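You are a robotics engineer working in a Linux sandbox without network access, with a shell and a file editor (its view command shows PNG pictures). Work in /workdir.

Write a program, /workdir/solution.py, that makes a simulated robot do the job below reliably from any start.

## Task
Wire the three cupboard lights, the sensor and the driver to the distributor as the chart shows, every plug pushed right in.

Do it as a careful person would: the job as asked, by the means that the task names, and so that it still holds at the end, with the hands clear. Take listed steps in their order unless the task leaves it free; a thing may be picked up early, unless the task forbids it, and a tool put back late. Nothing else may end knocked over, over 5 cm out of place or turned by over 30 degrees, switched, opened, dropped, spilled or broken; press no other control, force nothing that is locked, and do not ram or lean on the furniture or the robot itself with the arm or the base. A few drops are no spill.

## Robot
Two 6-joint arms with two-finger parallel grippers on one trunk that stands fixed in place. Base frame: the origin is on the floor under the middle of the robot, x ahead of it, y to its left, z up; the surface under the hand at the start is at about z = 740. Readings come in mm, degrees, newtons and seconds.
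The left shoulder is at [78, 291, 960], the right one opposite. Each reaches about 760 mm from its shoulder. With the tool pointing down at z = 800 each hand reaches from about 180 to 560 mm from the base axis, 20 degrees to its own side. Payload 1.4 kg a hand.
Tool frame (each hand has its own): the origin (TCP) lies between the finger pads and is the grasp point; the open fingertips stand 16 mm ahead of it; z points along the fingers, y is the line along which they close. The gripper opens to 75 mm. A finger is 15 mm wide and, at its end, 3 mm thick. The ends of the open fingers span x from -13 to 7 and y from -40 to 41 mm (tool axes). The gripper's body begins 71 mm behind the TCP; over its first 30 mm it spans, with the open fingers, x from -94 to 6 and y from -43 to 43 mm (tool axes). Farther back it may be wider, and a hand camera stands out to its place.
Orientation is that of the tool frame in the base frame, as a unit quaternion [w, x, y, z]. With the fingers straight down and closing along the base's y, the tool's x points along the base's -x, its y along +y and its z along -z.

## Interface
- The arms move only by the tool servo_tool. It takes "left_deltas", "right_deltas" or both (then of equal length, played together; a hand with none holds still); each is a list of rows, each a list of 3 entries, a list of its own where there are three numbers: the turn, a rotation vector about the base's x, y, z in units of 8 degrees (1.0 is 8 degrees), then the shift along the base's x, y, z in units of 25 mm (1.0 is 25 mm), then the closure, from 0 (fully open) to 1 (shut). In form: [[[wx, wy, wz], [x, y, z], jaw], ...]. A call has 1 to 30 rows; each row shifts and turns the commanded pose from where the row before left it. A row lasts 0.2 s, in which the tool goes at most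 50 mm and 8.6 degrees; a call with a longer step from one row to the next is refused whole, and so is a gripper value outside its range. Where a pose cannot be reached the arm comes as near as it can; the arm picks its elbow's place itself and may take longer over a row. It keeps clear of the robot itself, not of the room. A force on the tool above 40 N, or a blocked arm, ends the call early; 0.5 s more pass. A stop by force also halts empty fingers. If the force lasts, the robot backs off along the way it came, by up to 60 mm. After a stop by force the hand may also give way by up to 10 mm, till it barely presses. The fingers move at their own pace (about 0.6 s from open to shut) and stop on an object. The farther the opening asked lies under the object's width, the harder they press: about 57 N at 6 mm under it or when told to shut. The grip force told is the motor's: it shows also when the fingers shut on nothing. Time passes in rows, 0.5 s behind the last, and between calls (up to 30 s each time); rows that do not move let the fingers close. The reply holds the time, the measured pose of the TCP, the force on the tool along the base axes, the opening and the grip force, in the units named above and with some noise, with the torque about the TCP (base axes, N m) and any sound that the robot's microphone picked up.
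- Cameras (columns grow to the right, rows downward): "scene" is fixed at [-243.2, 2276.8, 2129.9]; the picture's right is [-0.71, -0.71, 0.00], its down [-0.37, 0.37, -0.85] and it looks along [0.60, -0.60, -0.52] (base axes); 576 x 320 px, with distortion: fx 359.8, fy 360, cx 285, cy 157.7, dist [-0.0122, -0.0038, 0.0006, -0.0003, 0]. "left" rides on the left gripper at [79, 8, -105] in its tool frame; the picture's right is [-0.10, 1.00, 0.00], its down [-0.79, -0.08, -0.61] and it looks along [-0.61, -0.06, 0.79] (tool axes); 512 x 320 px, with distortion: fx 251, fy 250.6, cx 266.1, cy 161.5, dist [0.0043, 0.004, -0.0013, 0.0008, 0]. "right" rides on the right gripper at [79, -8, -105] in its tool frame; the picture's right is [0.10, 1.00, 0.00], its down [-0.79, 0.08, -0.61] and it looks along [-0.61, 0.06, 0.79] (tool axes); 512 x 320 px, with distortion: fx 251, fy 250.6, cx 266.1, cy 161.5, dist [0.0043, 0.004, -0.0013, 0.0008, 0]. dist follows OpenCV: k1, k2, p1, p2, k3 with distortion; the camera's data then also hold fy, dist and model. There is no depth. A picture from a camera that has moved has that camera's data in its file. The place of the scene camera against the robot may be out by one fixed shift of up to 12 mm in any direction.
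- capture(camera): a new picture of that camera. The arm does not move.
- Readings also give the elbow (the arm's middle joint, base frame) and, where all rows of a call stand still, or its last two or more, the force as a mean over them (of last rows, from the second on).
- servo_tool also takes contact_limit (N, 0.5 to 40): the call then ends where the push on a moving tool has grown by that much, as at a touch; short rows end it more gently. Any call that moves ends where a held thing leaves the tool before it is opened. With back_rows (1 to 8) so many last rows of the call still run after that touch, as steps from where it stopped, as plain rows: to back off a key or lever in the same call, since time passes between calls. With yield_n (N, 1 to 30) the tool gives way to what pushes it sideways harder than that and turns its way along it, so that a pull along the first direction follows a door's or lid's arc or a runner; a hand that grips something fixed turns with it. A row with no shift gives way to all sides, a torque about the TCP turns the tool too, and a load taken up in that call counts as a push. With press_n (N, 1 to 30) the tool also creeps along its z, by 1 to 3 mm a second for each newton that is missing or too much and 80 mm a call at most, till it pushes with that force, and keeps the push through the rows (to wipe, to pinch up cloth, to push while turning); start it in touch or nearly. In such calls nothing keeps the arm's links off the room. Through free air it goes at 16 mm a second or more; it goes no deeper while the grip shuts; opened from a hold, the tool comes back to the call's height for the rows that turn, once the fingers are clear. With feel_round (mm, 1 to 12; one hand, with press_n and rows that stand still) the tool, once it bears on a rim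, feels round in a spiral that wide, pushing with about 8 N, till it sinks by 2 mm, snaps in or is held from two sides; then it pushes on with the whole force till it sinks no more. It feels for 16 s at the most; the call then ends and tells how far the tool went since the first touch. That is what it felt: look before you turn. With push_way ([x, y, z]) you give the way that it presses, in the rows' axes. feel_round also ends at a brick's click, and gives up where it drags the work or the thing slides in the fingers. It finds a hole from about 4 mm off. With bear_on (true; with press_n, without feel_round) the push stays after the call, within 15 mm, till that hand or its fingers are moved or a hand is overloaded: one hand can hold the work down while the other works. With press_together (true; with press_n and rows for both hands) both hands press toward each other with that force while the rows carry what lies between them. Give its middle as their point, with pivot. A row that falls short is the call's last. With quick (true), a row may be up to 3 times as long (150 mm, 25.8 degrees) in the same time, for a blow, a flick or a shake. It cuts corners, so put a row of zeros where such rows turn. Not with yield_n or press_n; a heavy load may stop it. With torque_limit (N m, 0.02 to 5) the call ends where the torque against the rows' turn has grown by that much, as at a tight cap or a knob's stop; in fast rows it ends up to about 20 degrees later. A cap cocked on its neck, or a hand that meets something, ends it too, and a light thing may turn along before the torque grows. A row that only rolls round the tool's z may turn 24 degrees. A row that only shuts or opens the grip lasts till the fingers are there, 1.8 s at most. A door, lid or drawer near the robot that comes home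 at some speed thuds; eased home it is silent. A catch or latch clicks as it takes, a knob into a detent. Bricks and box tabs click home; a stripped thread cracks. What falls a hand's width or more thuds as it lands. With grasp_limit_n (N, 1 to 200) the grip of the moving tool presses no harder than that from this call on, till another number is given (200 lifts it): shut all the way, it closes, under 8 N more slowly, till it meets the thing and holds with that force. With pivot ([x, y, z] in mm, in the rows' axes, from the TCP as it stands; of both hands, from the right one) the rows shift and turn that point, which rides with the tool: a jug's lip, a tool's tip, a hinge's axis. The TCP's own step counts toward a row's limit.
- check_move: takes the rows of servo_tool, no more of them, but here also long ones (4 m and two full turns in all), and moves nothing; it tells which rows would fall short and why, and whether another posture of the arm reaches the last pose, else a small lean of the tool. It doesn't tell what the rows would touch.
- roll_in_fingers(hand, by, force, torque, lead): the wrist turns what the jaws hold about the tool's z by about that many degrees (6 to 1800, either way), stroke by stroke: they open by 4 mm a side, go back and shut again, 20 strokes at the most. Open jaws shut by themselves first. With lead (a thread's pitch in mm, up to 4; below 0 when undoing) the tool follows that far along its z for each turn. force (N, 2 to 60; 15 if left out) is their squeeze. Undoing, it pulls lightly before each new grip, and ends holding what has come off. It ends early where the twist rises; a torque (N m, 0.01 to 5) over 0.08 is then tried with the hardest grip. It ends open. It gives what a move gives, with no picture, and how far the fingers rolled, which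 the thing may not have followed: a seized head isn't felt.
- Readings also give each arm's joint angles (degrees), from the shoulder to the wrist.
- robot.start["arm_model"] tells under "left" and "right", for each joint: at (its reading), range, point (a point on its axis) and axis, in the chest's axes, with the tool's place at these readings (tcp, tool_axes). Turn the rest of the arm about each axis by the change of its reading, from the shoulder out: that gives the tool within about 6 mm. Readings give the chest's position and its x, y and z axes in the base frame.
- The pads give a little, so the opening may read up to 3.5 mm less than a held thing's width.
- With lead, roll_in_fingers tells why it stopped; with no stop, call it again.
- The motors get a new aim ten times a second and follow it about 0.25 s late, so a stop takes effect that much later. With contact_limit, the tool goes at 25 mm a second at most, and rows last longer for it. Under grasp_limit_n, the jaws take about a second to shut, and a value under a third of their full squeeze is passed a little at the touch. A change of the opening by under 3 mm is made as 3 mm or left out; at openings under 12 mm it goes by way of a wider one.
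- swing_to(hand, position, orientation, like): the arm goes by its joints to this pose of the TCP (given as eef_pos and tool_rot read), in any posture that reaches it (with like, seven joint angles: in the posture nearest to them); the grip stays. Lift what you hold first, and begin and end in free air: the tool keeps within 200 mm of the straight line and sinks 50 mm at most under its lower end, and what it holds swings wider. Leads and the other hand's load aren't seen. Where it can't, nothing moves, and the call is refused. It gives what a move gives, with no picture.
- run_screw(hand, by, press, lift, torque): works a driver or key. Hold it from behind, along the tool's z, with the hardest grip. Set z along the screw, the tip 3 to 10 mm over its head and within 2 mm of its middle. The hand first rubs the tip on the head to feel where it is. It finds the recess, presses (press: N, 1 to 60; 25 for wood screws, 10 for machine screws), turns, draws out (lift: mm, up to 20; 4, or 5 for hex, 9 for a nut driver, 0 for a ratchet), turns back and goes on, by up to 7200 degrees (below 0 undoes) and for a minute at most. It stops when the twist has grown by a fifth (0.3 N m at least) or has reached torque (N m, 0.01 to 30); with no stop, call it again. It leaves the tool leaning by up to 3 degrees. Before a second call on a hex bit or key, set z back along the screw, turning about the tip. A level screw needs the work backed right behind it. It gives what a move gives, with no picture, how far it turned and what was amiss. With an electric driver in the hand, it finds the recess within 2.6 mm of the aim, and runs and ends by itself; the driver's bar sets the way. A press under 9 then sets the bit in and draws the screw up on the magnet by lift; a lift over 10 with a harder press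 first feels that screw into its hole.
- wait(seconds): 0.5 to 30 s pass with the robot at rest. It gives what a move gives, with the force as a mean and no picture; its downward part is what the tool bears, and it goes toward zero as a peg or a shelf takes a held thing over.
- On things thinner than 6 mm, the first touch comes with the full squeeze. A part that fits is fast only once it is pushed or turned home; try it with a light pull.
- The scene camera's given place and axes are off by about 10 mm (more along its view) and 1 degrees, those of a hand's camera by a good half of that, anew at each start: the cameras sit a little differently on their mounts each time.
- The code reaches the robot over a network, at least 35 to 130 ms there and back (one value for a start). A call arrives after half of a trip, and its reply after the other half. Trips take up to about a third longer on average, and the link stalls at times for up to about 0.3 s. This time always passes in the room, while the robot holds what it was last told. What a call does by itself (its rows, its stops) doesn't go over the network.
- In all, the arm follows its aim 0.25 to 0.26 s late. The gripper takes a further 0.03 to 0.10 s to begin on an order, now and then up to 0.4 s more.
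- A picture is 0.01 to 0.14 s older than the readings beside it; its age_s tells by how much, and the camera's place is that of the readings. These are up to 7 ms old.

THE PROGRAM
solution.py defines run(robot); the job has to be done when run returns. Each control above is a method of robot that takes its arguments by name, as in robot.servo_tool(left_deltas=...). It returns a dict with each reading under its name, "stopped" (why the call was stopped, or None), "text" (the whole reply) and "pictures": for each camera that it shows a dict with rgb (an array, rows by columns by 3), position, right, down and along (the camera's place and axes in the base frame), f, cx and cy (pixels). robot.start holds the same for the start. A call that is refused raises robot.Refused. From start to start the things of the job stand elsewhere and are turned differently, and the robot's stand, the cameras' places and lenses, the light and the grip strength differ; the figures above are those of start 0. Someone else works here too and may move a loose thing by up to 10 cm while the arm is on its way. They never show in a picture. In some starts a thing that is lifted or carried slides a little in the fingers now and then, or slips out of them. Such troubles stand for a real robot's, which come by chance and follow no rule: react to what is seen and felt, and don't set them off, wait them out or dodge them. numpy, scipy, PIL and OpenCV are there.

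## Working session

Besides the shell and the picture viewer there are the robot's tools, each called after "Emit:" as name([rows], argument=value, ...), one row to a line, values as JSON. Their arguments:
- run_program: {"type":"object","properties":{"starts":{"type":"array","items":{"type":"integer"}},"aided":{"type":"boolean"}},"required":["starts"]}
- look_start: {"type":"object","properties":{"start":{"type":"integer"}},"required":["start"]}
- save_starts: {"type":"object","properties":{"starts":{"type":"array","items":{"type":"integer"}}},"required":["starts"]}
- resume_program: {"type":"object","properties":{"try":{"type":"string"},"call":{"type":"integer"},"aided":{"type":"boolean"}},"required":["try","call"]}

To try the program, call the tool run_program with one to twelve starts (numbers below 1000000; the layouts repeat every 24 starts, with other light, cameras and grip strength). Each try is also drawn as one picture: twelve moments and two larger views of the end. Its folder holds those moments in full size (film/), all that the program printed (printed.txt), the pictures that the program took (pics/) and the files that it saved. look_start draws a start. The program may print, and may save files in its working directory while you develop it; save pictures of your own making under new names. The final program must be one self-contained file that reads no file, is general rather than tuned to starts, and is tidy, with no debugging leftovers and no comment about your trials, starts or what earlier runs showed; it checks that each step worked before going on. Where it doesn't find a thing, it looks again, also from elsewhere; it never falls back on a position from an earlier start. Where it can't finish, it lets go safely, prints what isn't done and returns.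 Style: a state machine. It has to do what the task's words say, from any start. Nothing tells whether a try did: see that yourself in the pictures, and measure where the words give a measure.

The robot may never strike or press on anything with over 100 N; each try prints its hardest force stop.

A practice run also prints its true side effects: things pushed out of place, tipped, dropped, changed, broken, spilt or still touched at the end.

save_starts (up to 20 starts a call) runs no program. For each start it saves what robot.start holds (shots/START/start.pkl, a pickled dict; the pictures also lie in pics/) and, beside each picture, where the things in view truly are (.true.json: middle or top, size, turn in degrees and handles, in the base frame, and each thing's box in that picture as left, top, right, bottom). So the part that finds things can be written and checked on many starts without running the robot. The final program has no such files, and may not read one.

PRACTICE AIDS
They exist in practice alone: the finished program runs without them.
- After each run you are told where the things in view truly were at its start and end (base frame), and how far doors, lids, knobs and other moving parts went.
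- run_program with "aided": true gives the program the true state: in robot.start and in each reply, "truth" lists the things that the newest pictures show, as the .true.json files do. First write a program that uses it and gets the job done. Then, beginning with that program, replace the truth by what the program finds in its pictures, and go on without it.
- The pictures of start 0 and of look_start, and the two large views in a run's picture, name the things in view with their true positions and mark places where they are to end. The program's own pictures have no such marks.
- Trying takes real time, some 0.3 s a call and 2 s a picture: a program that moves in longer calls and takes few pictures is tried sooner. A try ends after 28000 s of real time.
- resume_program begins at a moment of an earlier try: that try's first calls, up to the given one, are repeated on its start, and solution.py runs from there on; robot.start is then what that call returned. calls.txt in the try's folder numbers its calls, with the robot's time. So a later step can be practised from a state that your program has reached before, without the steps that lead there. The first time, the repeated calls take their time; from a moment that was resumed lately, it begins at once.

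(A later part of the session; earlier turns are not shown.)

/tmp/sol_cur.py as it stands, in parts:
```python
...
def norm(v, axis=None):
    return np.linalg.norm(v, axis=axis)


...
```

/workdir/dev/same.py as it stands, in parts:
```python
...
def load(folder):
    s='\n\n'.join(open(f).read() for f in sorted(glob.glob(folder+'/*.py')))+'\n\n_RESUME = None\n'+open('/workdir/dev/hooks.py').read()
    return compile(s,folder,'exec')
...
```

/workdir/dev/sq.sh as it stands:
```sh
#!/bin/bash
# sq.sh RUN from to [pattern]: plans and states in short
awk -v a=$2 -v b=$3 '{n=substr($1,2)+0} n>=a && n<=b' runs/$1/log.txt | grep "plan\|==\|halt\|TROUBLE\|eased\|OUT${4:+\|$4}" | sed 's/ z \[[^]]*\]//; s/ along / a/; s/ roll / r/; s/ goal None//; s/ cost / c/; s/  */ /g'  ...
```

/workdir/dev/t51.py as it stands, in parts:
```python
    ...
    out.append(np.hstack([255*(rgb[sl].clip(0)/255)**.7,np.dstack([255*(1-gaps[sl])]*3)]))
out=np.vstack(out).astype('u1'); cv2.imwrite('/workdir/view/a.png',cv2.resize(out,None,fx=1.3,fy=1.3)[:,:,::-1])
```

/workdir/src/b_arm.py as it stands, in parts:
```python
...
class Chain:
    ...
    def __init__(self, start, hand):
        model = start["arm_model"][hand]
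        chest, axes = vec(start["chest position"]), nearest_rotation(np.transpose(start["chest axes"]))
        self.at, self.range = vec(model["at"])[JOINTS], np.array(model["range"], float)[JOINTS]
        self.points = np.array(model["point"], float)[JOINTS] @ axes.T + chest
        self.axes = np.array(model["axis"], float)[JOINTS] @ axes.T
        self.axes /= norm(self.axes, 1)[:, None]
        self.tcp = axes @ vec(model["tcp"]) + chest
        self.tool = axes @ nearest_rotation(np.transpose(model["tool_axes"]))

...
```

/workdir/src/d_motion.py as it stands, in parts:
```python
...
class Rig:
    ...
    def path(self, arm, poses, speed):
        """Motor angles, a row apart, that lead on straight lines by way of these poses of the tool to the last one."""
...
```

Emit:
run_program(starts=[240,241,242,243,244,245,246,247,248,249,250,251])

```text
start 240: the program ran to its end; ended at 1255 s after 747 calls; force stops 0; side effects: none; picture: runs/039_start240/film.png
truly, at the start (base frame, mm): white lead middle [280.0, 91.0, 742.0]; white plug middle [305.0, 326.0, 746.0], turned -90.0 degrees; white plug middle [257.0, -144.0, 746.0], turned 74.0 degrees; white lead middle [370.0, 23.0, 742.0]; white plug middle [359.0, 259.0, 746.0], turned -43.0 degrees; white plug middle [378.0, -213.0, 746.0], turned 49.0 degrees; white lead middle [387.0, 132.0, 742.0]; white plug middle [361.0, 367.0, 746.0], turned -106.0 degrees; white plug middle [412.0, -103.0, 746.0], turned 77.0 degrees; black lead middle [470.0, 166.0, 743.0]; black plug middle [469.0, 319.0, 746.0], turned -112.0 degrees; black plug middle [469.0, 12.0, 746.0], turned 101.0 degrees; red lead middle [401.0, -192.0, 747.0]; red plug middle [294.0, -222.0, 746.0], turned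 -170.0 degrees
truly, at the end (base frame, mm): white lead middle [348.0, -106.0, 753.0]; white plug middle [468.0, -20.0, 771.0], turned -86.0 degrees; white plug middle [468.0, -195.0, 771.0], turned -157.0 degrees; white lead middle [413.0, 166.0, 753.0]; white plug middle [468.0, 12.0, 771.0], turned -71.0 degrees; white lead middle [410.0, 148.0, 751.0]; white plug middle [468.0, 76.0, 771.0], turned -163.0 degrees; black lead middle [388.0, 146.0, 757.0]; black plug middle [470.0, 167.0, 771.0], turned -144.0 degrees; black plug middle [470.0, 108.0, 771.0], turned 53.0 degrees; red lead middle [406.0, -96.0, 757.0]; red plug middle [468.0, -52.0, 771.0], turned -75.0 degrees; blue rag middle [38.0, -629.0, 843.0], its own corners [[143.0, -509.0, 843.0], [-75.0, -523.0, 844.0], [-62.0, -742.0, 843.0], [155.0, -729.0, 844.0]], 100% lying open
Done: all nine plugs are in.

start 241: the program ran to its end; ended at 1203 s after 729 calls; force stops 0; side effects: none; picture: runs/039_start241/film.png
truly, at the start (base frame, mm): white lead middle [304.0, 142.0, 742.0]; white plug middle [313.0, 377.0, 746.0], turned -88.0 degrees; white plug middle [304.0, -93.0, 746.0], turned 80.0 degrees; white lead middle [297.0, 76.0, 743.0]; white plug middle [355.0, 299.0, 746.0], turned -122.0 degrees; white plug middle [266.0, -149.0, 746.0], turned 58.0 degrees; white lead middle [411.0, 117.0, 742.0]; white plug middle [441.0, 352.0, 746.0], turned -110.0 degrees; white plug middle [379.0, -117.0, 746.0], turned 61.0 degrees; black lead middle [419.0, 73.0, 744.0]; black plug middle [402.0, 224.0, 746.0], turned -88.0 degrees; black plug middle [424.0, -79.0, 746.0], turned 136.0 degrees; red lead middle [410.0, -192.0, 747.0]; red plug middle [305.0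, -226.0, 746.0], turned 56.0 degrees; wiring chart middle [735.0, 306.0, 872.0], turned -84.0 degrees; manifold leaflet middle [709.0, -160.0, 873.0], turned 90.0 degrees
truly, at the end (base frame, mm): white lead middle [371.0, 166.0, 754.0]; white plug middle [468.0, 325.0, 771.0], turned -5.0 degrees; white plug middle [468.0, 12.0, 771.0], turned -45.0 degrees; white lead middle [348.0, -106.0, 754.0]; white plug middle [468.0, -20.0, 771.0], turned 90.0 degrees; white plug middle [468.0, -195.0, 772.0], turned -171.0 degrees; white lead middle [359.0, 189.0, 754.0]; white plug middle [468.0, 241.0, 771.0], turned 15.0 degrees; white plug middle [467.0, 76.0, 771.0], turned 76.0 degrees; black lead middle [418.0, 106.0, 768.0]; black plug middle [471.0, 167.0, 771.0], turned -90.0 degrees; black plug middle [470.0, 108.0, 771.0], turned 90.0 degrees; red lead middle [404.0, -85.0, 757.0]; red plug middle [468.0, -52.0, 771.0], turned -156.0 degrees; blue rag middle [38.0, -629.0, 843.0], its own corners [[142.0, -509.0, 843.0], [-75.0, -523.0, 844.0], [-63.0, -742.0, 843.0], [155.0, -729.0, 844.0]], 100% lying open
Could not plug it in: the plug does not go home.
Done: all nine plugs are in.

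start 242: the program ran to its end; ended at 1323 s after 814 calls; force stops 0; side effects: none; picture: runs/039_start242/film.png
truly, at the start (base frame, mm): white lead middle [349.0, 94.0, 742.0]; white plug middle [393.0, 324.0, 746.0], turned -95.0 degrees; white plug middle [307.0, -138.0, 746.0], turned 74.0 degrees; white lead middle [364.0, 30.0, 743.0]; white plug middle [342.0, 264.0, 746.0], turned -79.0 degrees; white plug middle [360.0, -204.0, 746.0], turned 56.0 degrees; white lead middle [416.0, 101.0, 742.0]; white plug middle [458.0, 333.0, 746.0], turned -138.0 degrees; white plug middle [373.0, -132.0, 746.0], turned 86.0 degrees; black lead middle [441.0, 27.0, 744.0]; black plug middle [390.0, 170.0, 747.0], turned -65.0 degrees; black plug middle [471.0, -124.0, 746.0], turned -180.0 degrees; red lead middle [434.0, -286.0, 747.0]; red plug middle [350.0, -299.0, 746.0], turned 65.0 degrees
truly, at the end (base frame, mm): white lead middle [380.0, -152.0, 754.0]; white plug middle [468.0, -120.0, 771.0], turned 67.0 degrees; white plug middle [468.0, -295.0, 771.0], turned -61.0 degrees; white lead middle [375.0, 63.0, 754.0]; white plug middle [468.0, -88.0, 771.0], turned 10.0 degrees; white lead middle [365.0, 69.0, 754.0]; white plug middle [468.0, 141.0, 771.0], turned 40.0 degrees; white plug middle [467.0, -24.0, 770.0], turned 38.0 degrees; black lead middle [431.0, 33.0, 761.0]; black plug middle [470.0, 67.0, 772.0], turned -33.0 degrees; black plug middle [470.0, 8.0, 771.0], turned -56.0 degrees; red lead middle [406.0, -182.0, 754.0]; red plug middle [468.0, -153.0, 771.0], turned -109.0 degrees; blue rag middle [38.0, -729.0, 843.0], its own corners [[142.0, -609.0, 843.0], [-75.0, -623.0, 844.0], [-63.0, -842.0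, 843.0], [155.0, -829.0, 844.0]], 100% lying open
Could not bring the plug out by its cable: a lead holds the left hand back.
Could not pick up the plug: the plug has slipped out.
Done: all nine plugs are in.

start 243: the program ran to its end; ended at 1059 s after 657 calls; force stops 0; side effects: none; picture: runs/039_start243/film.png
truly, at the start (base frame, mm): white lead middle [288.0, 134.0, 742.0]; white plug middle [303.0, 369.0, 746.0], turned -87.0 degrees; white plug middle [275.0, -102.0, 746.0], turned 76.0 degrees; white lead middle [331.0, 143.0, 742.0]; white plug middle [340.0, 379.0, 746.0], turned -101.0 degrees; white plug middle [323.0, -93.0, 746.0], turned 68.0 degrees; white lead middle [372.0, 145.0, 742.0]; white plug middle [371.0, 381.0, 746.0], turned -111.0 degrees; white plug middle [373.0, -92.0, 746.0], turned 73.0 degrees; black lead middle [466.0, 146.0, 743.0]; black plug middle [457.0, 299.0, 746.0], turned -109.0 degrees; black plug middle [472.0, -8.0, 746.0], turned 104.0 degrees; red lead middle [413.0, -193.0, 747.0]; red plug middle [312.0, -223.0, 746.0], turned 51.0 degrees; manifold leaflet middle [709.0, -160.0, 873.0], turned 90.0 degrees
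truly, at the end (base frame, mm): white lead middle [348.0, -106.0, 753.0]; white plug middle [468.0, -20.0, 771.0], turned 112.0 degrees; white plug middle [468.0, -195.0, 771.0], turned -165.0 degrees; white lead middle [372.0, 170.0, 752.0]; white plug middle [468.0, 12.0, 771.0], turned 73.0 degrees; white lead middle [408.0, 185.0, 754.0]; white plug middle [468.0, 75.0, 771.0], turned 105.0 degrees; black lead middle [394.0, 151.0, 753.0]; black plug middle [470.0, 167.0, 771.0], turned -154.0 degrees; black plug middle [470.0, 108.0, 771.0], turned 121.0 degrees; red lead middle [405.0, -90.0, 757.0]; red plug middle [468.0, -52.0, 771.0], turned -34.0 degrees; blue rag middle [38.0, -629.0, 843.0], its own corners [[142.0, -509.0, 843.0], [-75.0, -523.0, 844.0], [-63.0, -742.0, 843.0], [155.0, -729.0, 844.0]], 100% lying open
Done: all nine plugs are in.

start 244: the program ran to its end; ended at 1340 s after 838 calls; force stops 0; side effects: none; picture: runs/039_start244/film.png
truly, at the start (base frame, mm): white lead middle [325.0, 50.0, 742.0]; white plug middle [318.0, 287.0, 746.0], turned -82.0 degrees; white plug middle [333.0, -186.0, 746.0], turned 81.0 degrees; white lead middle [455.0, 22.0, 742.0]; white plug middle [399.0, 251.0, 746.0], turned -91.0 degrees; white plug middle [507.0, -207.0, 746.0], turned 92.0 degrees; white lead middle [488.0, -18.0, 743.0]; white plug middle [511.0, 217.0, 746.0], turned -141.0 degrees; white plug middle [446.0, -249.0, 746.0], turned 157.0 degrees; black lead middle [484.0, -7.0, 744.0]; black plug middle [460.0, 141.0, 746.0], turned 20.0 degrees; black plug middle [453.0, -154.0, 746.0], turned 56.0 degrees; red lead middle [465.0, -236.0, 747.0]; red plug middle [367.0, -247.0, 746.0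], turned 75.0 degrees; blue rag middle [88.0, -679.0, 843.0], its own corners [[192.0, -559.0, 843.0], [-25.0, -573.0, 844.0], [-13.0, -792.0, 843.0], [205.0, -779.0, 844.0]], 100% lying open
truly, at the end (base frame, mm): white lead middle [398.0, -160.0, 752.0]; white plug middle [518.0, -70.0, 771.0], turned 0.0 degrees; white plug middle [518.0, -245.0, 771.0], turned -3.0 degrees; white lead middle [426.0, 119.0, 751.0]; white plug middle [518.0, -38.0, 771.0], turned 73.0 degrees; white lead middle [474.0, 71.0, 751.0]; white plug middle [518.0, 191.0, 771.0], turned 179.0 degrees; white plug middle [518.0, 26.0, 771.0], turned -173.0 degrees; black lead middle [464.0, 117.0, 777.0]; black plug middle [520.0, 58.0, 771.0], turned -90.0 degrees; black plug middle [520.0, 117.0, 771.0], turned 90.0 degrees; red lead middle [455.0, -135.0, 755.0]; red plug middle [518.0, -102.0, 771.0], turned -92.0 degrees; blue rag middle [88.0, -679.0, 843.0], its own corners [[192.0, -559.0, 843.0], [-25.0, -573.0, 844.0], [-13.0, -792.0, 843.0], [205.0, -779.0, 844.0]], 100% lying open
Done: all nine plugs are in.

start 245: the program ran to its end; ended at 1063 s after 663 calls; force stops 0; side effects: none; picture: runs/039_start245/film.png
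truly, at the start (base frame, mm): white lead middle [291.0, 101.0, 742.0]; white plug middle [311.0, 336.0, 746.0], turned -89.0 degrees; white plug middle [273.0, -135.0, 746.0], turned 75.0 degrees; white lead middle [394.0, 172.0, 742.0]; white plug middle [449.0, 402.0, 746.0], turned -106.0 degrees; white plug middle [338.0, -58.0, 746.0], turned 60.0 degrees; white lead middle [401.0, 44.0, 743.0]; white plug middle [391.0, 279.0, 746.0], turned -111.0 degrees; white plug middle [398.0, -192.0, 746.0], turned 66.0 degrees; black lead middle [445.0, 134.0, 743.0]; black plug middle [442.0, 288.0, 746.0], turned -112.0 degrees; black plug middle [446.0, -19.0, 746.0], turned 100.0 degrees; red lead middle [422.0, -201.0, 747.0]; red plug middle [330.0, -245.0, 746.0], turned 33.0 degrees
truly, at the end (base frame, mm): white lead middle [348.0, -111.0, 753.0]; white plug middle [468.0, -20.0, 771.0], turned 102.0 degrees; white plug middle [468.0, -195.0, 771.0], turned -150.0 degrees; white lead middle [383.0, 180.0, 752.0]; white plug middle [468.0, 12.0, 771.0], turned 149.0 degrees; white lead middle [428.0, 124.0, 751.0]; white plug middle [468.0, 76.0, 771.0], turned 24.0 degrees; black lead middle [390.0, 142.0, 757.0]; black plug middle [471.0, 167.0, 771.0], turned 59.0 degrees; black plug middle [470.0, 108.0, 771.0], turned 70.0 degrees; red lead middle [405.0, -90.0, 760.0]; red plug middle [468.0, -52.0, 772.0], turned 175.0 degrees; blue rag middle [38.0, -629.0, 843.0], its own corners [[142.0, -509.0, 843.0], [-75.0, -523.0, 844.0], [-63.0, -742.0, 843.0], [155.0, -729.0, 844.0]], 100% lying open
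Done: all nine plugs are in.

start 246: the program ran to its end; ended at 1117 s after 689 calls; force stops 0; side effects: none; picture: runs/039_start246/film.png
truly, at the start (base frame, mm): white lead middle [373.0, 156.0, 743.0]; white plug middle [443.0, 379.0, 746.0], turned -77.0 degrees; white plug middle [307.0, -68.0, 747.0], turned 81.0 degrees; white lead middle [312.0, 76.0, 742.0]; white plug middle [272.0, 309.0, 746.0], turned -89.0 degrees; white plug middle [355.0, -155.0, 746.0], turned 77.0 degrees; white lead middle [370.0, 151.0, 743.0]; white plug middle [366.0, 386.0, 746.0], turned -83.0 degrees; white plug middle [366.0, -84.0, 746.0], turned 77.0 degrees; black lead middle [440.0, 36.0, 743.0]; black plug middle [471.0, 187.0, 746.0], turned -124.0 degrees; black plug middle [407.0, -114.0, 746.0], turned 89.0 degrees; red lead middle [434.0, -202.0, 747.0]; red plug middle [351.0, -254.0, 746.0], turned 44.0 degrees
truly, at the end (base frame, mm): white lead middle [388.0, 149.0, 753.0]; white plug middle [468.0, 76.0, 771.0], turned 64.0 degrees; white lead middle [349.0, -107.0, 753.0]; white plug middle [468.0, -20.0, 771.0], turned 106.0 degrees; white plug middle [468.0, -195.0, 771.0], turned -161.0 degrees; white lead middle [375.0, 172.0, 753.0]; white plug middle [468.0, 12.0, 771.0], turned 86.0 degrees; black lead middle [387.0, 142.0, 759.0]; black plug middle [470.0, 167.0, 771.0], turned 126.0 degrees; black plug middle [470.0, 108.0, 771.0], turned 30.0 degrees; red lead middle [405.0, -87.0, 759.0]; red plug middle [468.0, -52.0, 771.0], turned -173.0 degrees; blue rag middle [38.0, -629.0, 843.0], its own corners [[143.0, -509.0, 843.0], [-75.0, -523.0, 844.0], [-62.0, -742.0, 843.0], [155.0, -729.0, 844.0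]], 100% lying open
Could not pick up the plug: something lies under the fingers.
Done: all nine plugs are in.

start 247: the program ran to its end; ended at 1221 s after 734 calls; force stops 0; side effects: none; picture: runs/039_start247/film.png
truly, at the start (base frame, mm): white lead middle [261.0, 41.0, 742.0]; white plug middle [261.0, 277.0, 746.0], turned -84.0 degrees; white plug middle [263.0, -195.0, 746.0], turned 80.0 degrees; white lead middle [302.0, 104.0, 742.0]; white plug middle [322.0, 340.0, 746.0], turned -104.0 degrees; white plug middle [283.0, -131.0, 746.0], turned 66.0 degrees; white lead middle [431.0, 89.0, 742.0]; white plug middle [468.0, 322.0, 746.0], turned -138.0 degrees; white plug middle [393.0, -144.0, 746.0], turned 53.0 degrees; black lead middle [470.0, 94.0, 743.0]; black plug middle [469.0, 248.0, 746.0], turned -179.0 degrees; black plug middle [473.0, -60.0, 746.0], turned 159.0 degrees; red lead middle [420.0, -190.0, 747.0]; red plug middle [330.0, -206.0, 746.0], turned 47.0 degrees
truly, at the end (base frame, mm): white lead middle [348.0, -105.0, 753.0]; white plug middle [467.0, -20.0, 771.0], turned 79.0 degrees; white plug middle [468.0, -195.0, 771.0], turned 160.0 degrees; white lead middle [372.0, 168.0, 752.0]; white plug middle [468.0, 12.0, 771.0], turned -7.0 degrees; white lead middle [420.0, 157.0, 752.0]; white plug middle [468.0, 76.0, 771.0], turned -139.0 degrees; black lead middle [389.0, 143.0, 757.0]; black plug middle [470.0, 167.0, 771.0], turned -153.0 degrees; black plug middle [470.0, 108.0, 771.0], turned -46.0 degrees; red lead middle [405.0, -85.0, 758.0]; red plug middle [468.0, -52.0, 771.0], turned 130.0 degrees; blue rag middle [38.0, -629.0, 843.0], its own corners [[143.0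, -509.0, 843.0], [-75.0, -523.0, 844.0], [-62.0, -742.0, 843.0], [155.0, -729.0, 844.0]], 100% lying open
Could not see how the plug sits in the fingers: it hangs askew in the fingers.
Done: all nine plugs are in.

start 248: the program ran to its end; ended at 1057 s after 658 calls; force stops 0; side effects: none; picture: runs/039_start248/film.png
truly, at the start (base frame, mm): white lead middle [289.0, 161.0, 742.0]; white plug middle [315.0, -74.0, 746.0], turned 86.0 degrees; white lead middle [424.0, 43.0, 742.0]; white plug middle [472.0, 272.0, 746.0], turned -86.0 degrees; white plug middle [383.0, -189.0, 746.0], turned 61.0 degrees; white lead middle [350.0, 140.0, 742.0]; white plug middle [311.0, 373.0, 746.0], turned -102.0 degrees; white plug middle [389.0, -93.0, 746.0], turned 81.0 degrees; black lead middle [441.0, 185.0, 744.0]; black plug middle [418.0, 336.0, 746.0], turned -7.0 degrees; black plug middle [465.0, 33.0, 746.0], turned 45.0 degrees; red lead middle [412.0, -188.0, 747.0]; red plug middle [315.0, -199.0, 746.0], turned 51.0 degrees; manifold leaflet middle [709.0, -160.0, 873.0], turned 90.0 degrees
truly, at the end (base frame, mm): white lead middle [348.0, -105.0, 753.0]; white plug middle [468.0, -20.0, 771.0], turned 134.0 degrees; white plug middle [468.0, -195.0, 771.0], turned 156.0 degrees; white lead middle [420.0, 135.0, 756.0]; white plug middle [468.0, 75.0, 772.0], turned 178.0 degrees; white lead middle [376.0, 171.0, 752.0]; white plug middle [468.0, 12.0, 771.0], turned 95.0 degrees; black lead middle [387.0, 145.0, 757.0]; black plug middle [470.0, 167.0, 771.0], turned 143.0 degrees; black plug middle [470.0, 108.0, 771.0], turned 32.0 degrees; red lead middle [404.0, -86.0, 757.0]; red plug middle [468.0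, -52.0, 771.0], turned -120.0 degrees; blue rag middle [38.0, -629.0, 843.0], its own corners [[142.0, -509.0, 843.0], [-75.0, -523.0, 844.0], [-63.0, -742.0, 843.0], [155.0, -729.0, 844.0]], 100% lying open
Could not pick up the plug: something lies under the fingers.
Done: all nine plugs are in.

start 249: the program ran to its end; ended at 1072 s after 638 calls; force stops 0; side effects: none; picture: runs/039_start249/film.png
truly, at the start (base frame, mm): white lead middle [303.0, 129.0, 743.0]; white plug middle [294.0, 365.0, 746.0], turned -39.0 degrees; white plug middle [335.0, -104.0, 747.0], turned 103.0 degrees; white lead middle [413.0, 152.0, 742.0]; white plug middle [470.0, 381.0, 746.0], turned -117.0 degrees; white plug middle [358.0, -77.0, 746.0], turned 53.0 degrees; white lead middle [322.0, -29.0, 742.0]; white plug middle [372.0, 202.0, 746.0], turned 166.0 degrees; white plug middle [272.0, -260.0, 746.0], turned -126.0 degrees; black lead middle [451.0, 92.0, 743.0]; black plug middle [448.0, 246.0, 746.0], turned -126.0 degrees; black plug middle [454.0, -62.0, 746.0], turned 104.0 degrees; red lead middle [421.0, -237.0, 747.0]; red plug middle [333.0, -242.0, 746.0], turned 52.0 degrees
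truly, at the end (base frame, mm): white lead middle [373.0, 110.0, 753.0]; white plug middle [468.0, -38.0, 770.0], turned -6.0 degrees; white lead middle [391.0, 149.0, 751.0]; white plug middle [468.0, 191.0, 771.0], turned -81.0 degrees; white plug middle [468.0, 25.0, 771.0], turned -65.0 degrees; white lead middle [368.0, -121.0, 752.0]; white plug middle [468.0, -70.0, 771.0], turned 171.0 degrees; white plug middle [468.0, -245.0, 772.0], turned 161.0 degrees; black lead middle [393.0, 81.0, 754.0]; black plug middle [470.0, 117.0, 771.0], turned 165.0 degrees; black plug middle [470.0, 58.0, 771.0], turned -166.0 degrees; red lead middle [405.0, -136.0, 755.0]; red plug middle [468.0, -102.0, 772.0], turned 169.0 degrees; blue rag middle [38.0, -679.0, 843.0], its own corners [[142.0, -559.0, 843.0], [-75.0, -573.0, 844.0], [-63.0, -792.0, 843.0], [155.0, -779.0, 844.0]], 100% lying open
Done: all nine plugs are in.

start 250: the program ran to its end; ended at 1073 s after 655 calls; force stops 0; side effects: none; picture: runs/039_start250/film.png
truly, at the start (base frame, mm): white lead middle [291.0, 89.0, 742.0]; white plug middle [302.0, 325.0, 746.0], turned -86.0 degrees; white plug middle [282.0, -147.0, 746.0], turned 77.0 degrees; white lead middle [337.0, 51.0, 742.0]; white plug middle [351.0, 287.0, 746.0], turned -102.0 degrees; white plug middle [325.0, -185.0, 746.0], turned 67.0 degrees; white lead middle [460.0, 168.0, 742.0]; white plug middle [446.0, 403.0, 746.0], turned -109.0 degrees; white plug middle [473.0, -68.0, 746.0], turned 77.0 degrees; black lead middle [457.0, 40.0, 744.0]; black plug middle [471.0, 193.0, 747.0], turned -93.0 degrees; black plug middle [438.0, -113.0, 746.0], turned 173.0 degrees; red lead middle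 [425.0, -253.0, 747.0]; red plug middle [338.0, -296.0, 746.0], turned 16.0 degrees; manifold leaflet middle [709.0, -210.0, 873.0], turned 90.0 degrees
truly, at the end (base frame, mm): white lead middle [348.0, -162.0, 754.0]; white plug middle [468.0, -70.0, 771.0], turned 130.0 degrees; white plug middle [468.0, -245.0, 772.0], turned 179.0 degrees; white lead middle [371.0, 117.0, 754.0]; white plug middle [468.0, 275.0, 771.0], turned 172.0 degrees; white plug middle [468.0, -38.0, 771.0], turned -45.0 degrees; white lead middle [362.0, 147.0, 751.0]; white plug middle [468.0, 191.0, 771.0], turned -176.0 degrees; white plug middle [468.0, 26.0, 771.0], turned 30.0 degrees; black lead middle [388.0, 91.0, 759.0]; black plug middle [470.0, 117.0, 771.0], turned -104.0 degrees; black plug middle [470.0, 58.0, 771.0], turned -72.0 degrees; red lead middle [405.0, -143.0, 759.0]; red plug middle [468.0, -102.0, 772.0], turned -174.0 degrees; blue rag middle [38.0, -679.0, 843.0], its own corners [[142.0, -559.0, 843.0], [-75.0, -573.0, 844.0], [-63.0, -792.0, 843.0], [155.0, -779.0, 844.0]], 100% lying open
Done: all nine plugs are in.

start 251: the program ran to its end; ended at 1903 s after 1016 calls; force stops 0; side effects: none; picture: runs/039_start251/film.png
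truly, at the start (base frame, mm): white lead middle [486.0, -97.0, 742.0]; white plug middle [302.0, -246.0, 746.0], turned 28.0 degrees; white lead middle [571.0, -217.0, 742.0]; white plug middle [407.0, -388.0, 746.0], turned 26.0 degrees; white lead middle [495.0, -194.0, 742.0]; white plug middle [658.0, -23.0, 746.0], turned -153.0 degrees; white plug middle [332.0, -365.0, 746.0], turned 31.0 degrees; black lead middle [559.0, -173.0, 743.0]; black plug middle [668.0, -66.0, 746.0], turned -158.0 degrees; black plug middle [447.0, -278.0, 746.0], turned 55.0 degrees; red lead middle [310.0, -446.0, 747.0]; red plug middle [226.0, -413.0, 746.0], turned 6.0 degrees; manifold leaflet middle [530.0, -615.0, 873.0], turned 45.0 degrees
truly, at the end (base frame, mm): white lead middle [313.0, -320.0, 752.0]; white plug middle [458.0, -345.0, 771.0], turned 21.0 degrees; white plug middle [335.0, -469.0, 771.0], turned -84.0 degrees; white lead middle [638.0, -159.0, 746.0]; white plug middle [795.0, 7.0, 746.0], turned -38.0 degrees; white plug middle [526.0, -277.0, 772.0], turned 132.0 degrees; white lead middle [478.0, -152.0, 748.0]; white plug middle [647.0, -19.0, 746.0], turned -72.0 degrees; white plug middle [481.0, -322.0, 771.0], turned 134.0 degrees; black lead middle [473.0, -169.0, 743.0]; black plug middle [570.0, -191.0, 746.0], turned -129.0 degrees; black plug middle [515.0, -222.0, 746.0], turned -108.0 degrees; red lead middle [327.0, -421.0, 746.0]; red plug middle [358.0, -387.0, 746.0], turned -91.0 degrees; manifold leaflet middle [530.0, -615.0, 873.0], turned 45.0 degrees
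Could not choose the next plug: no hand can take the white plug.
Could not choose the next plug: no hand can take the white plug.
Could not choose the next plug: no hand can take the white plug.
Could not choose the next plug: no hand can take the white plug.
Could not choose the next plug: no hand can take the white plug.
Could not choose the next plug: no hand can take the white plug.
Could not choose the next plug: no hand can take the white plug.
Could not choose the next plug: no hand can take the white plug.
Could not choose the next plug: no hand can take the white plug.
Could not choose the next plug: no hand can take the white plug.
Could not choose the next plug: no hand can take the white plug.
Could not choose the next plug: no hand can take the white plug.
Could not choose the next plug: no hand can take the white plug.
Could not choose the next plug: no hand can take the white plug.
Could not choose the next plug: no hand can take the white plug.
Could not choose the next plug: no hand can take the white plug.
Could not choose the next plug: no hand can take the white plug.
Could not choose the next plug: no hand can take the white plug.
Could not choose the next plug: no hand can take the white plug.
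Could not choose the next plug: no hand can take the white plug.
Could not choose the next plug: no hand can take the white plug.
Could not choose the next plug: no hand can take the white plug.
Could not choose the next plug: no hand can take the white plug.
Could not choose the next plug: no hand can take the white plug.
Could not choose the next plug: no hand can take the white plug.
Could not choose the next plug: no hand can take the white plug.
Could not choose the next plug: no hand can take the white plug.
Could not choose the next plug: no hand can take the white plug.
Could not choose the next plug: no hand can take the white plug.
Could not choose the next plug: no hand can take the white plug.
Could not choose the next plug: no hand can take the white plug.
Not done: these plugs are not right in: white, white, black, black, red.
```

```bash
cd /workdir && cp solution.py old/final039.py
head -3 runs/039_start251/calls.txt; ls runs/039_start251/pics | head -5; ls runs/039_start251/pics | wc -l
```

```text
1 2.0 s servo_tool
2 3.2 s servo_tool
3 3.3 s capture
000_left.json
000_left.png
000_right.json
000_right.png
000_scene.json
658
```

View /workdir/runs/039_start251/film.png

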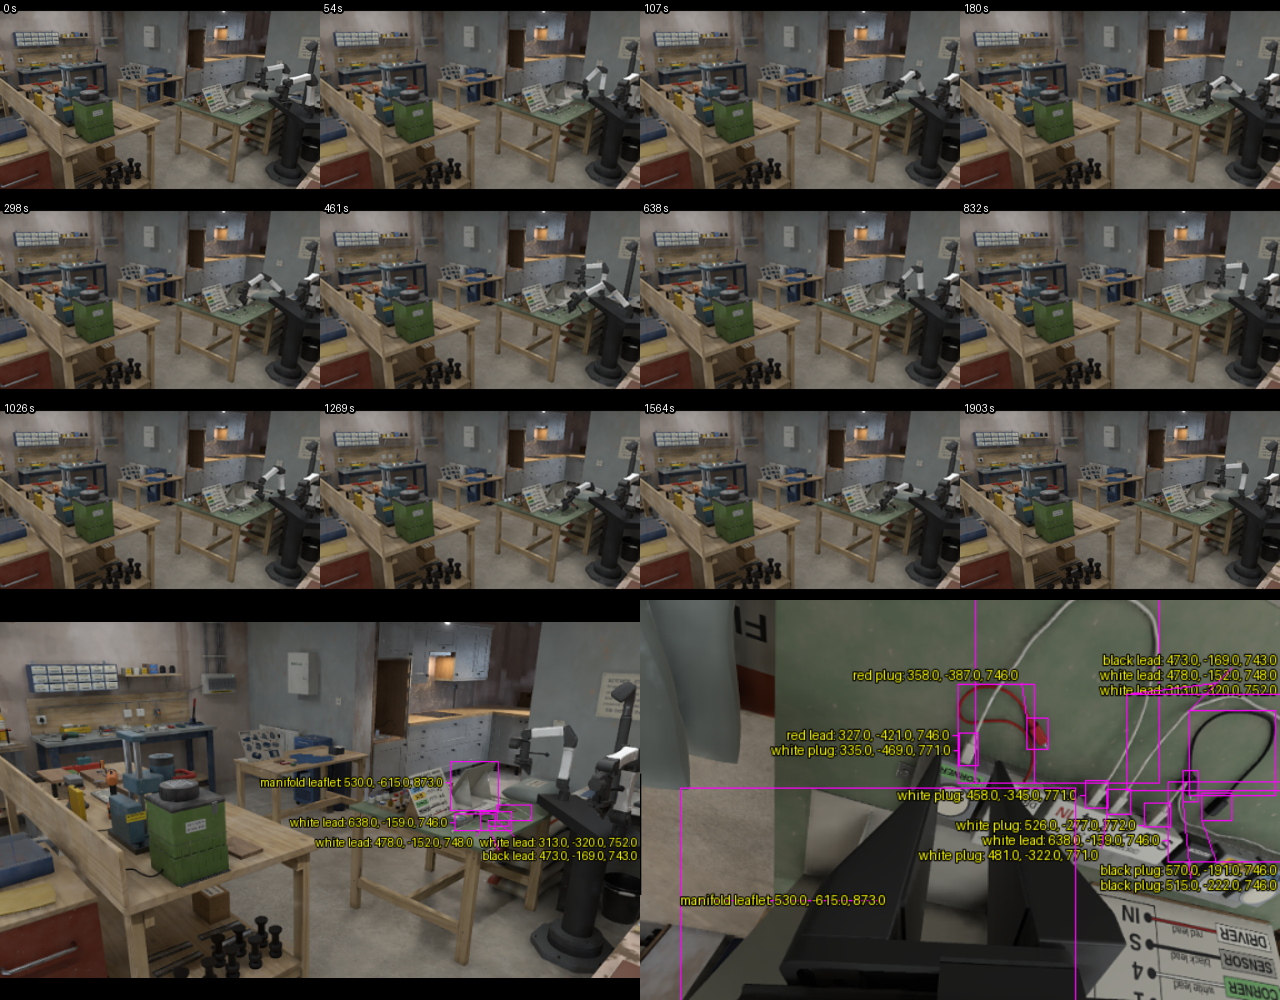

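```bash
cd /workdir && cat > dev/fpic.py <<'E'
"""fpic.py run x y [first last scale cols most]: the pictures of a try that show the table point (x, y), near ones only"""
import sys,glob,json,cv2,numpy as np,os
run,x,y=sys.argv[1],float(sys.argv[2]),float(sys.argv[3]); a=sys.argv[4:]+[None]*5
first,last,scale,cols,most=int(a[0] or 0),int(a[1] or 9999),float(a[2] or 1),int(a[3] or 3),int(a[4] or 12)
caps=[l.split() for l in open(f'/workdir/runs/{run}/calls.txt') if 'capture' in l]
files=sorted([f for f in glob.glob(f'/workdir/runs/{run}/pics/*.png') if not os.path.basename(f).startswith('000_')],key=lambda f:int(os.path.basename(f).split('_')[0]))
out=[]
for c,f in zip(caps,files):
    if not first<=int(c[0])<=last: continue
    j=json.load(open(f[:-4]+'.json')); d=np.array([x,y,746])-j['position']; z=d@j['along']
    u,v=j['f']*(d@j['right'])/z+j['cx'],j['f']*(d@j['down'])/z+j['cy']
    if z>0 and 40<u<470 and 30<v<300 and np.linalg.norm(d)<400: out.append((c,f,(int(u),int(v))))
print(len(out),[c[0] for c,_,_ in out])
out=[out[k] for k in sorted(set(np.linspace(0,len(out)-1,most).round().astype(int)))]
ims=[]
for c,f,uv in out:
    im=cv2.imread(f); im=np.uint8(255*(im/255.)**0.7); im=cv2.resize(im,None,fx=scale,fy=scale,interpolation=cv2.INTER_CUBIC)
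    cv2.putText(im,f"{c[0]} {c[1]}s {os.path.basename(f)[-9:-4]}",(2,14),0,0.5,(0,255,255),1); ims.append(im)
while len(ims)%cols: ims.append(0*ims[0])
cv2.imwrite('/workdir/view/a.png',np.vstack([np.hstack(ims[k:k+cols]) for k in range(0,len(ims),cols)]))
E
python3 dev/fpic.py 039_start251 740 -10 0 760 1 3 15
```

```text
76 ['62', '65', '67', '81', '85', '88', '118', '122', '126', '183', '187', '191', '241', '245', '249', '253', '268', '310', '314', '318', '341', '345', '349', '387', '391', '395', '415', '419', '423', '425', '447', '451', '455', '464', '470', '475', '477', '498', '504', '510', '514', '517', '540', '544', '554', '556', '560', '565', '567', '588', '590', '594', '599', '602', '604', '625', '628', '632', '635', '637', '655', '658', '662', '674', '678', '682', '692', '698', '703', '705', '726', '732', '738', '742', '745', '747']
```

View /workdir/view/a.png

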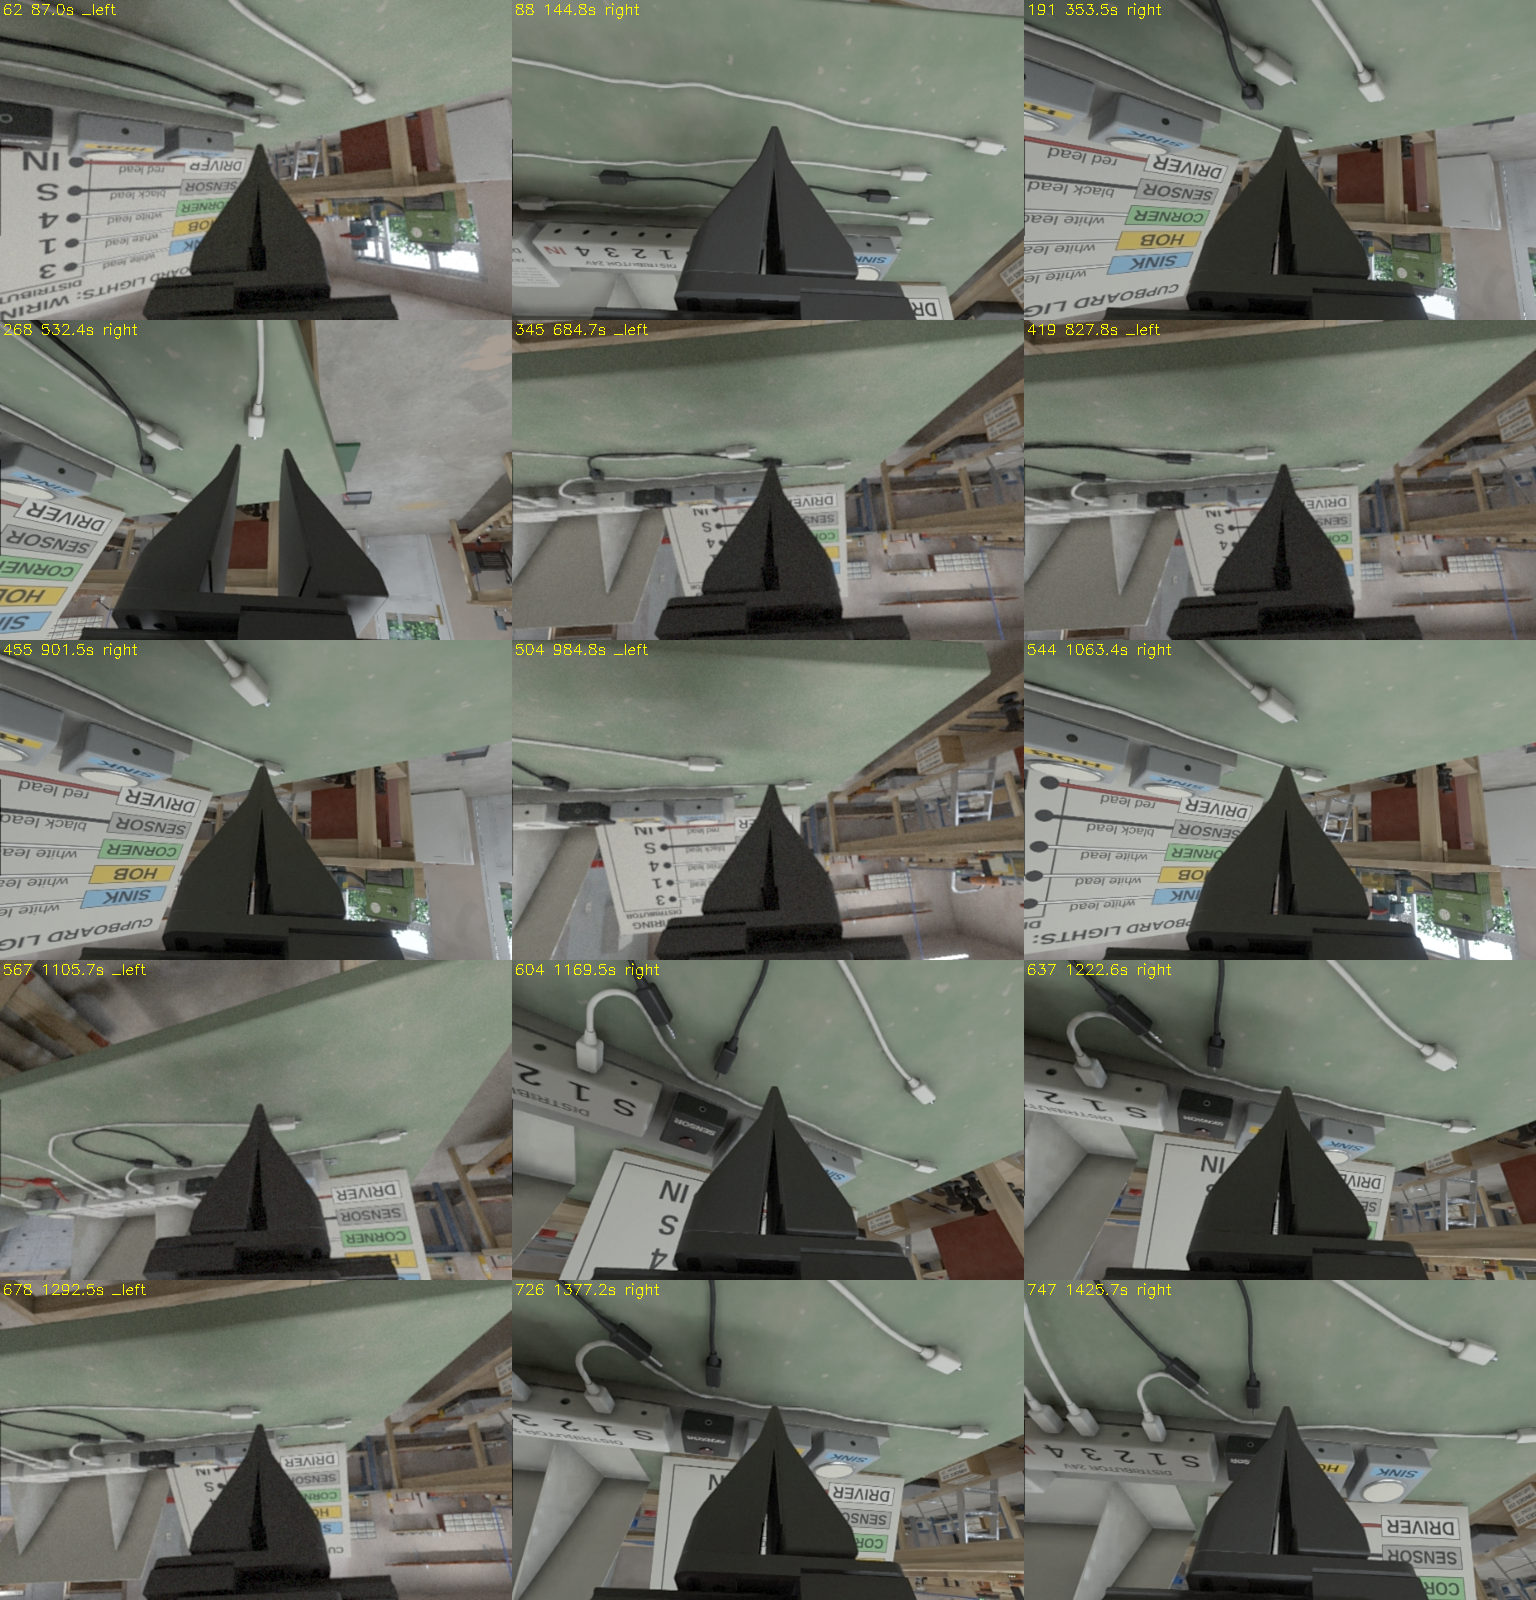

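```bash
cd /workdir && dev/sq.sh 033_start227 0 2000 | cut -c1-170 | grep -v eased; grep -E "scan white|board" runs/033_start227/log.txt | cut -c1-260 | head -12
```

```text
[0 0s] == SURVEY > CHART > SCAN > CHOOSE
[82 121s] plan black [-70. -6.] -138 to 80.0 right c3.0 rev PICK a-3 r0.0 goal ([-56.0, 110.0], -58) > INSPECT
[85 132s] plan black [-69. -5.] -136 to 80.0 right c3.0 rev PICK a-3 r0.0 goal ([-56.0, 110.0], -56) > PICK > LAY > SCAN > CHOOSE
[111 182s] plan white [ -20. -114.] -135 to 48.0 right c9.9 rev PICK a-3 r0.0 goal ([-128.0, -126.0], -100) > INSPECT
[114 194s] plan white [ -20. -111.] -135 to 48.0 right c9.0 rev PICK a-3 r0.0 goal ([-128.0, -124.0], -100) > PICK > LAY > CHOOSE
[125 220s] plan white [-127. -125.] -100 to 48.0 right c0.5 PICK a-3 r0 > INSPECT
[127 228s] plan white [-130. -134.] -120 to 48.0 right c1.8 PICK a-3 r0 > PICK > GAUGE > INSERT
[166 299s] plan white [ -88. -151.] -135 to -16.0 right c3.9 rev PICK a-3 r0.0 goal ([-116.0, -164.0], -100) > INSPECT
[169 310s] plan white [ -89. -149.] -135 to -16.0 right c3.7 rev PICK a-3 r0.0 goal ([-117.0, -162.0], -100) > PICK > LAY > CHOOSE
[179 331s] plan white [-117. -161.] -100 to -16.0 right c0.4 PICK a-3 r0 > INSPECT
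[181 339s] plan white [-119. -165.] -115 to -16.0 right c0.9 PICK a-3 r0 > PICK > GAUGE > INSERT
[223 410s] plan white [-141. 383.] 38 to -48.0 left c10.0 PICK a-3 r0.0 goal ([-203.0, 319.0], 18) > INSPECT
[227 426s] plan white [-143. 383.] 38 to -48.0 left c9.8 PICK a-3 r0.0 goal ([-204.0, 318.0], 18) > PICK > LAY > CHOOSE
[241 465s] plan white [-203. 316.] 18 to -48.0 right c1.0 PICK a-3 r0 > INSPECT
[245 476s] plan white [-201. 325.] 15 to -48.0 right c1.0 PICK a-3 r0 > PICK > GAUGE > INSERT
[290 562s] plan red [-129. -260.] 99 to -80.0 right c4.1 PICK a-3 r0.0 goal ([-56.0, -110.0], -41) > INSPECT
[290 562s] TROUBLE INSPECT the red plug is not where it was > RECOVER > SCAN > CHOOSE > SCAN > CHOOSE
[322 611s] plan red [-129. -260.] 101 to -80.0 right c6.6 rev PICK a-7 r0.0 goal ([-46.0, -110.0], 66) > INSPECT
[325 623s] plan red [-128. -261.] 101 to -80.0 right c6.6 rev PICK a-7 r0.0 goal ([-46.0, -110.0], 66) > PICK > LAY > SCAN > CHOOSE
[355 677s] plan white [-171. -144.] -71 to -223.0 right c0.5 PICK a-3 r0 > INSPECT
[358 687s] plan white [-171. -144.] -75 to -223.0 right c0.4 PICK a-3 r0 > PICK > GAUGE > INSERT
[402 759s] plan black [-56. 343.] 9 to 139.0 right c6.4 TUG a-116 r0.0 goal ([-90.0, 207.0], 9) > TUG > SCAN > CHOOSE
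[427 810s] plan black [-112. 219.] 4 to 139.0 right c2.3 PICK a-3 r0.0 goal ([-46.0, 139.0], -46) > INSPECT
[431 822s] plan black [-111. 221.] -2 to 139.0 right c2.7 PICK a-3 r0.0 goal ([-46.0, 139.0], -53) > PICK > LAY > SCAN > CHOOSE
[458 869s] plan white [-34. 307.] 58 to 213.0 right c9.9 PICK a-3 r0.0 goal ([-95.0, 230.0], 38) > INSPECT
[462 882s] plan white [-34. 307.] 58 to 213.0 right c9.3 PICK a-3 r0.0 goal ([-74.0, 207.0], 58) > PICK > LAY > CHOOSE
[477 914s] plan white [-71. 205.] 57 to 213.0 right c1.9 PICK a-3 r12 > INSPECT
[480 918s] plan white [-72. 215.] 76 to 213.0 right c5.3 PICK a-7 r12 > PICK > GAUGE > INSERT
[525 1007s] plan white [-108. 313.] 41 to 297.0 right c4.9 PICK a-3 r24 > INSPECT
[529 1018s] plan white [-108. 312.] 40 to 297.0 right c4.8 PICK a-3 r24 > PICK > GAUGE > INSERT
[578 1101s] plan black [-57. 77.] -18 to 80.0 right c0.2 PICK a-3 r0 > INSPECT
[581 1110s] plan black [-57. 78.] -16 to 80.0 right c0.2 PICK a-3 r0 > PICK > GAUGE > INSERT
[627 1186s] plan black [-59. 142.] -45 to 139.0 right c0.3 PICK a-3 r0 > INSPECT
[630 1195s] plan black [-50. 142.] -57 to 139.0 right c0.4 PICK a-3 r0 > PICK > GAUGE > INSERT
[681 1282s] plan red [ -51. -151.] 28 to -80.0 right c0.3 PICK a-3 r0 > INSPECT
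[684 1291s] plan red [ -55. -163.] 41 to -80.0 right c0.3 PICK a-3 r0 > PICK
[690 1301s] TROUBLE PICK the fingers did not close on the plug alone > RECOVER > SCAN > CHOOSE
[708 1329s] plan red [ -55. -148.] 37 to -80.0 right c3.4 PICK a-7 r0 > INSPECT
[711 1339s] plan red [ -51. -160.] 12 to -80.0 right c3.5 PICK a-7 r0 > PICK
[716 1348s] TROUBLE PICK the fingers did not close on the plug alone > RECOVER > SCAN > CHOOSE
[732 1372s] plan red [ -56. -141.] 25 to -80.0 right c5.3 PICK a2 r0 > INSPECT
[735 1381s] plan red [ -56. -140.] 20 to -80.0 right c5.3 PICK a2 r0 > PICK > GAUGE > INSERT
[22 25s] board [ 495.25 -328.1     0.  ] -45.5 0.6735401
[63 88s] board [ 493.1 -330.9    0. ] -45.81 [ 0.49 -3.5  -0.01  0.07] 75 68 0.65
[63 88s] board [ 493.1 -330.9    0. ] -45.81 [ 0.    0.   -0.    0.06] 74 67 0.64
[63 88s] board [ 493.1 -330.9    0. ] -45.81 [-0.    0.   -0.    0.06] 74 67 0.64
[82 121s] scan white 6 [([-195.0, -87.0], -142, 2.0, 1.5), ([-89.0, -151.0], -135, 1.9, 1.6), ([-100.0, 322.0], 46, 1.7, 1.0), ([-28.0, 360.0], 46, 1.6, 1.1), ([-142.0, 382.0], 40, 1.5, 0.9), ([-20.0, -113.0], -135, 0.9, 0.9)]
[111 182s] scan white 6 [([-195.0, -87.0], -142, 2.0, 1.5), ([-88.0, -151.0], -135, 1.9, 1.6), ([-100.0, 322.0], 45, 1.6, 0.8), ([-142.0, 382.0], 38, 1.5, 0.8), ([-27.0, 360.0], 45, 1.5, 1.2), ([-20.0, -114.0], -135, 1.0, 1.0)]
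[166 299s] scan white 5 [([-195.0, -88.0], -142, 2.0, 1.5), ([-88.0, -151.0], -135, 1.9, 1.6), ([-100.0, 322.0], 45, 1.7, 0.9), ([-142.0, 382.0], 40, 1.6, 0.9), ([-34.0, 306.0], 58, 1.6, 0.6)]
[223 410s] scan white 4 [([-195.0, -87.0], -142, 2.0, 1.5), ([-108.0, 311.0], 51, 1.7, 0.7), ([-33.0, 307.0], 58, 1.6, 0.8), ([-141.0, 383.0], 38, 1.4, 1.1)]
[290 562s] scan white 3 [([-171.0, -144.0], -72, 2.2, 1.5), ([-108.0, 310.0], 49, 1.7, 0.7), ([-33.0, 307.0], 58, 1.5, 0.6)]
[306 588s] scan white 3 [([-171.0, -144.0], -72, 2.2, 1.4), ([-108.0, 311.0], 52, 1.6, 0.8), ([-33.0, 307.0], 59, 1.4, 0.4), ([-147.0, -10.0], 107, 0.9, 0.1)]
[322 611s] scan white 3 [([-171.0, -144.0], -71, 2.1, 1.2), ([-34.0, 306.0], 60, 1.7, 0.9), ([-110.0, 310.0], 54, 1.4, 0.5), ([-10.0, -67.0], -19, 0.9, 0.1)]
[355 677s] scan white 3 [([-171.0, -144.0], -71, 2.1, 1.4), ([-34.0, 306.0], 57, 1.6, 0.5), ([-110.0, 310.0], 54, 1.4, 0.5)]
```

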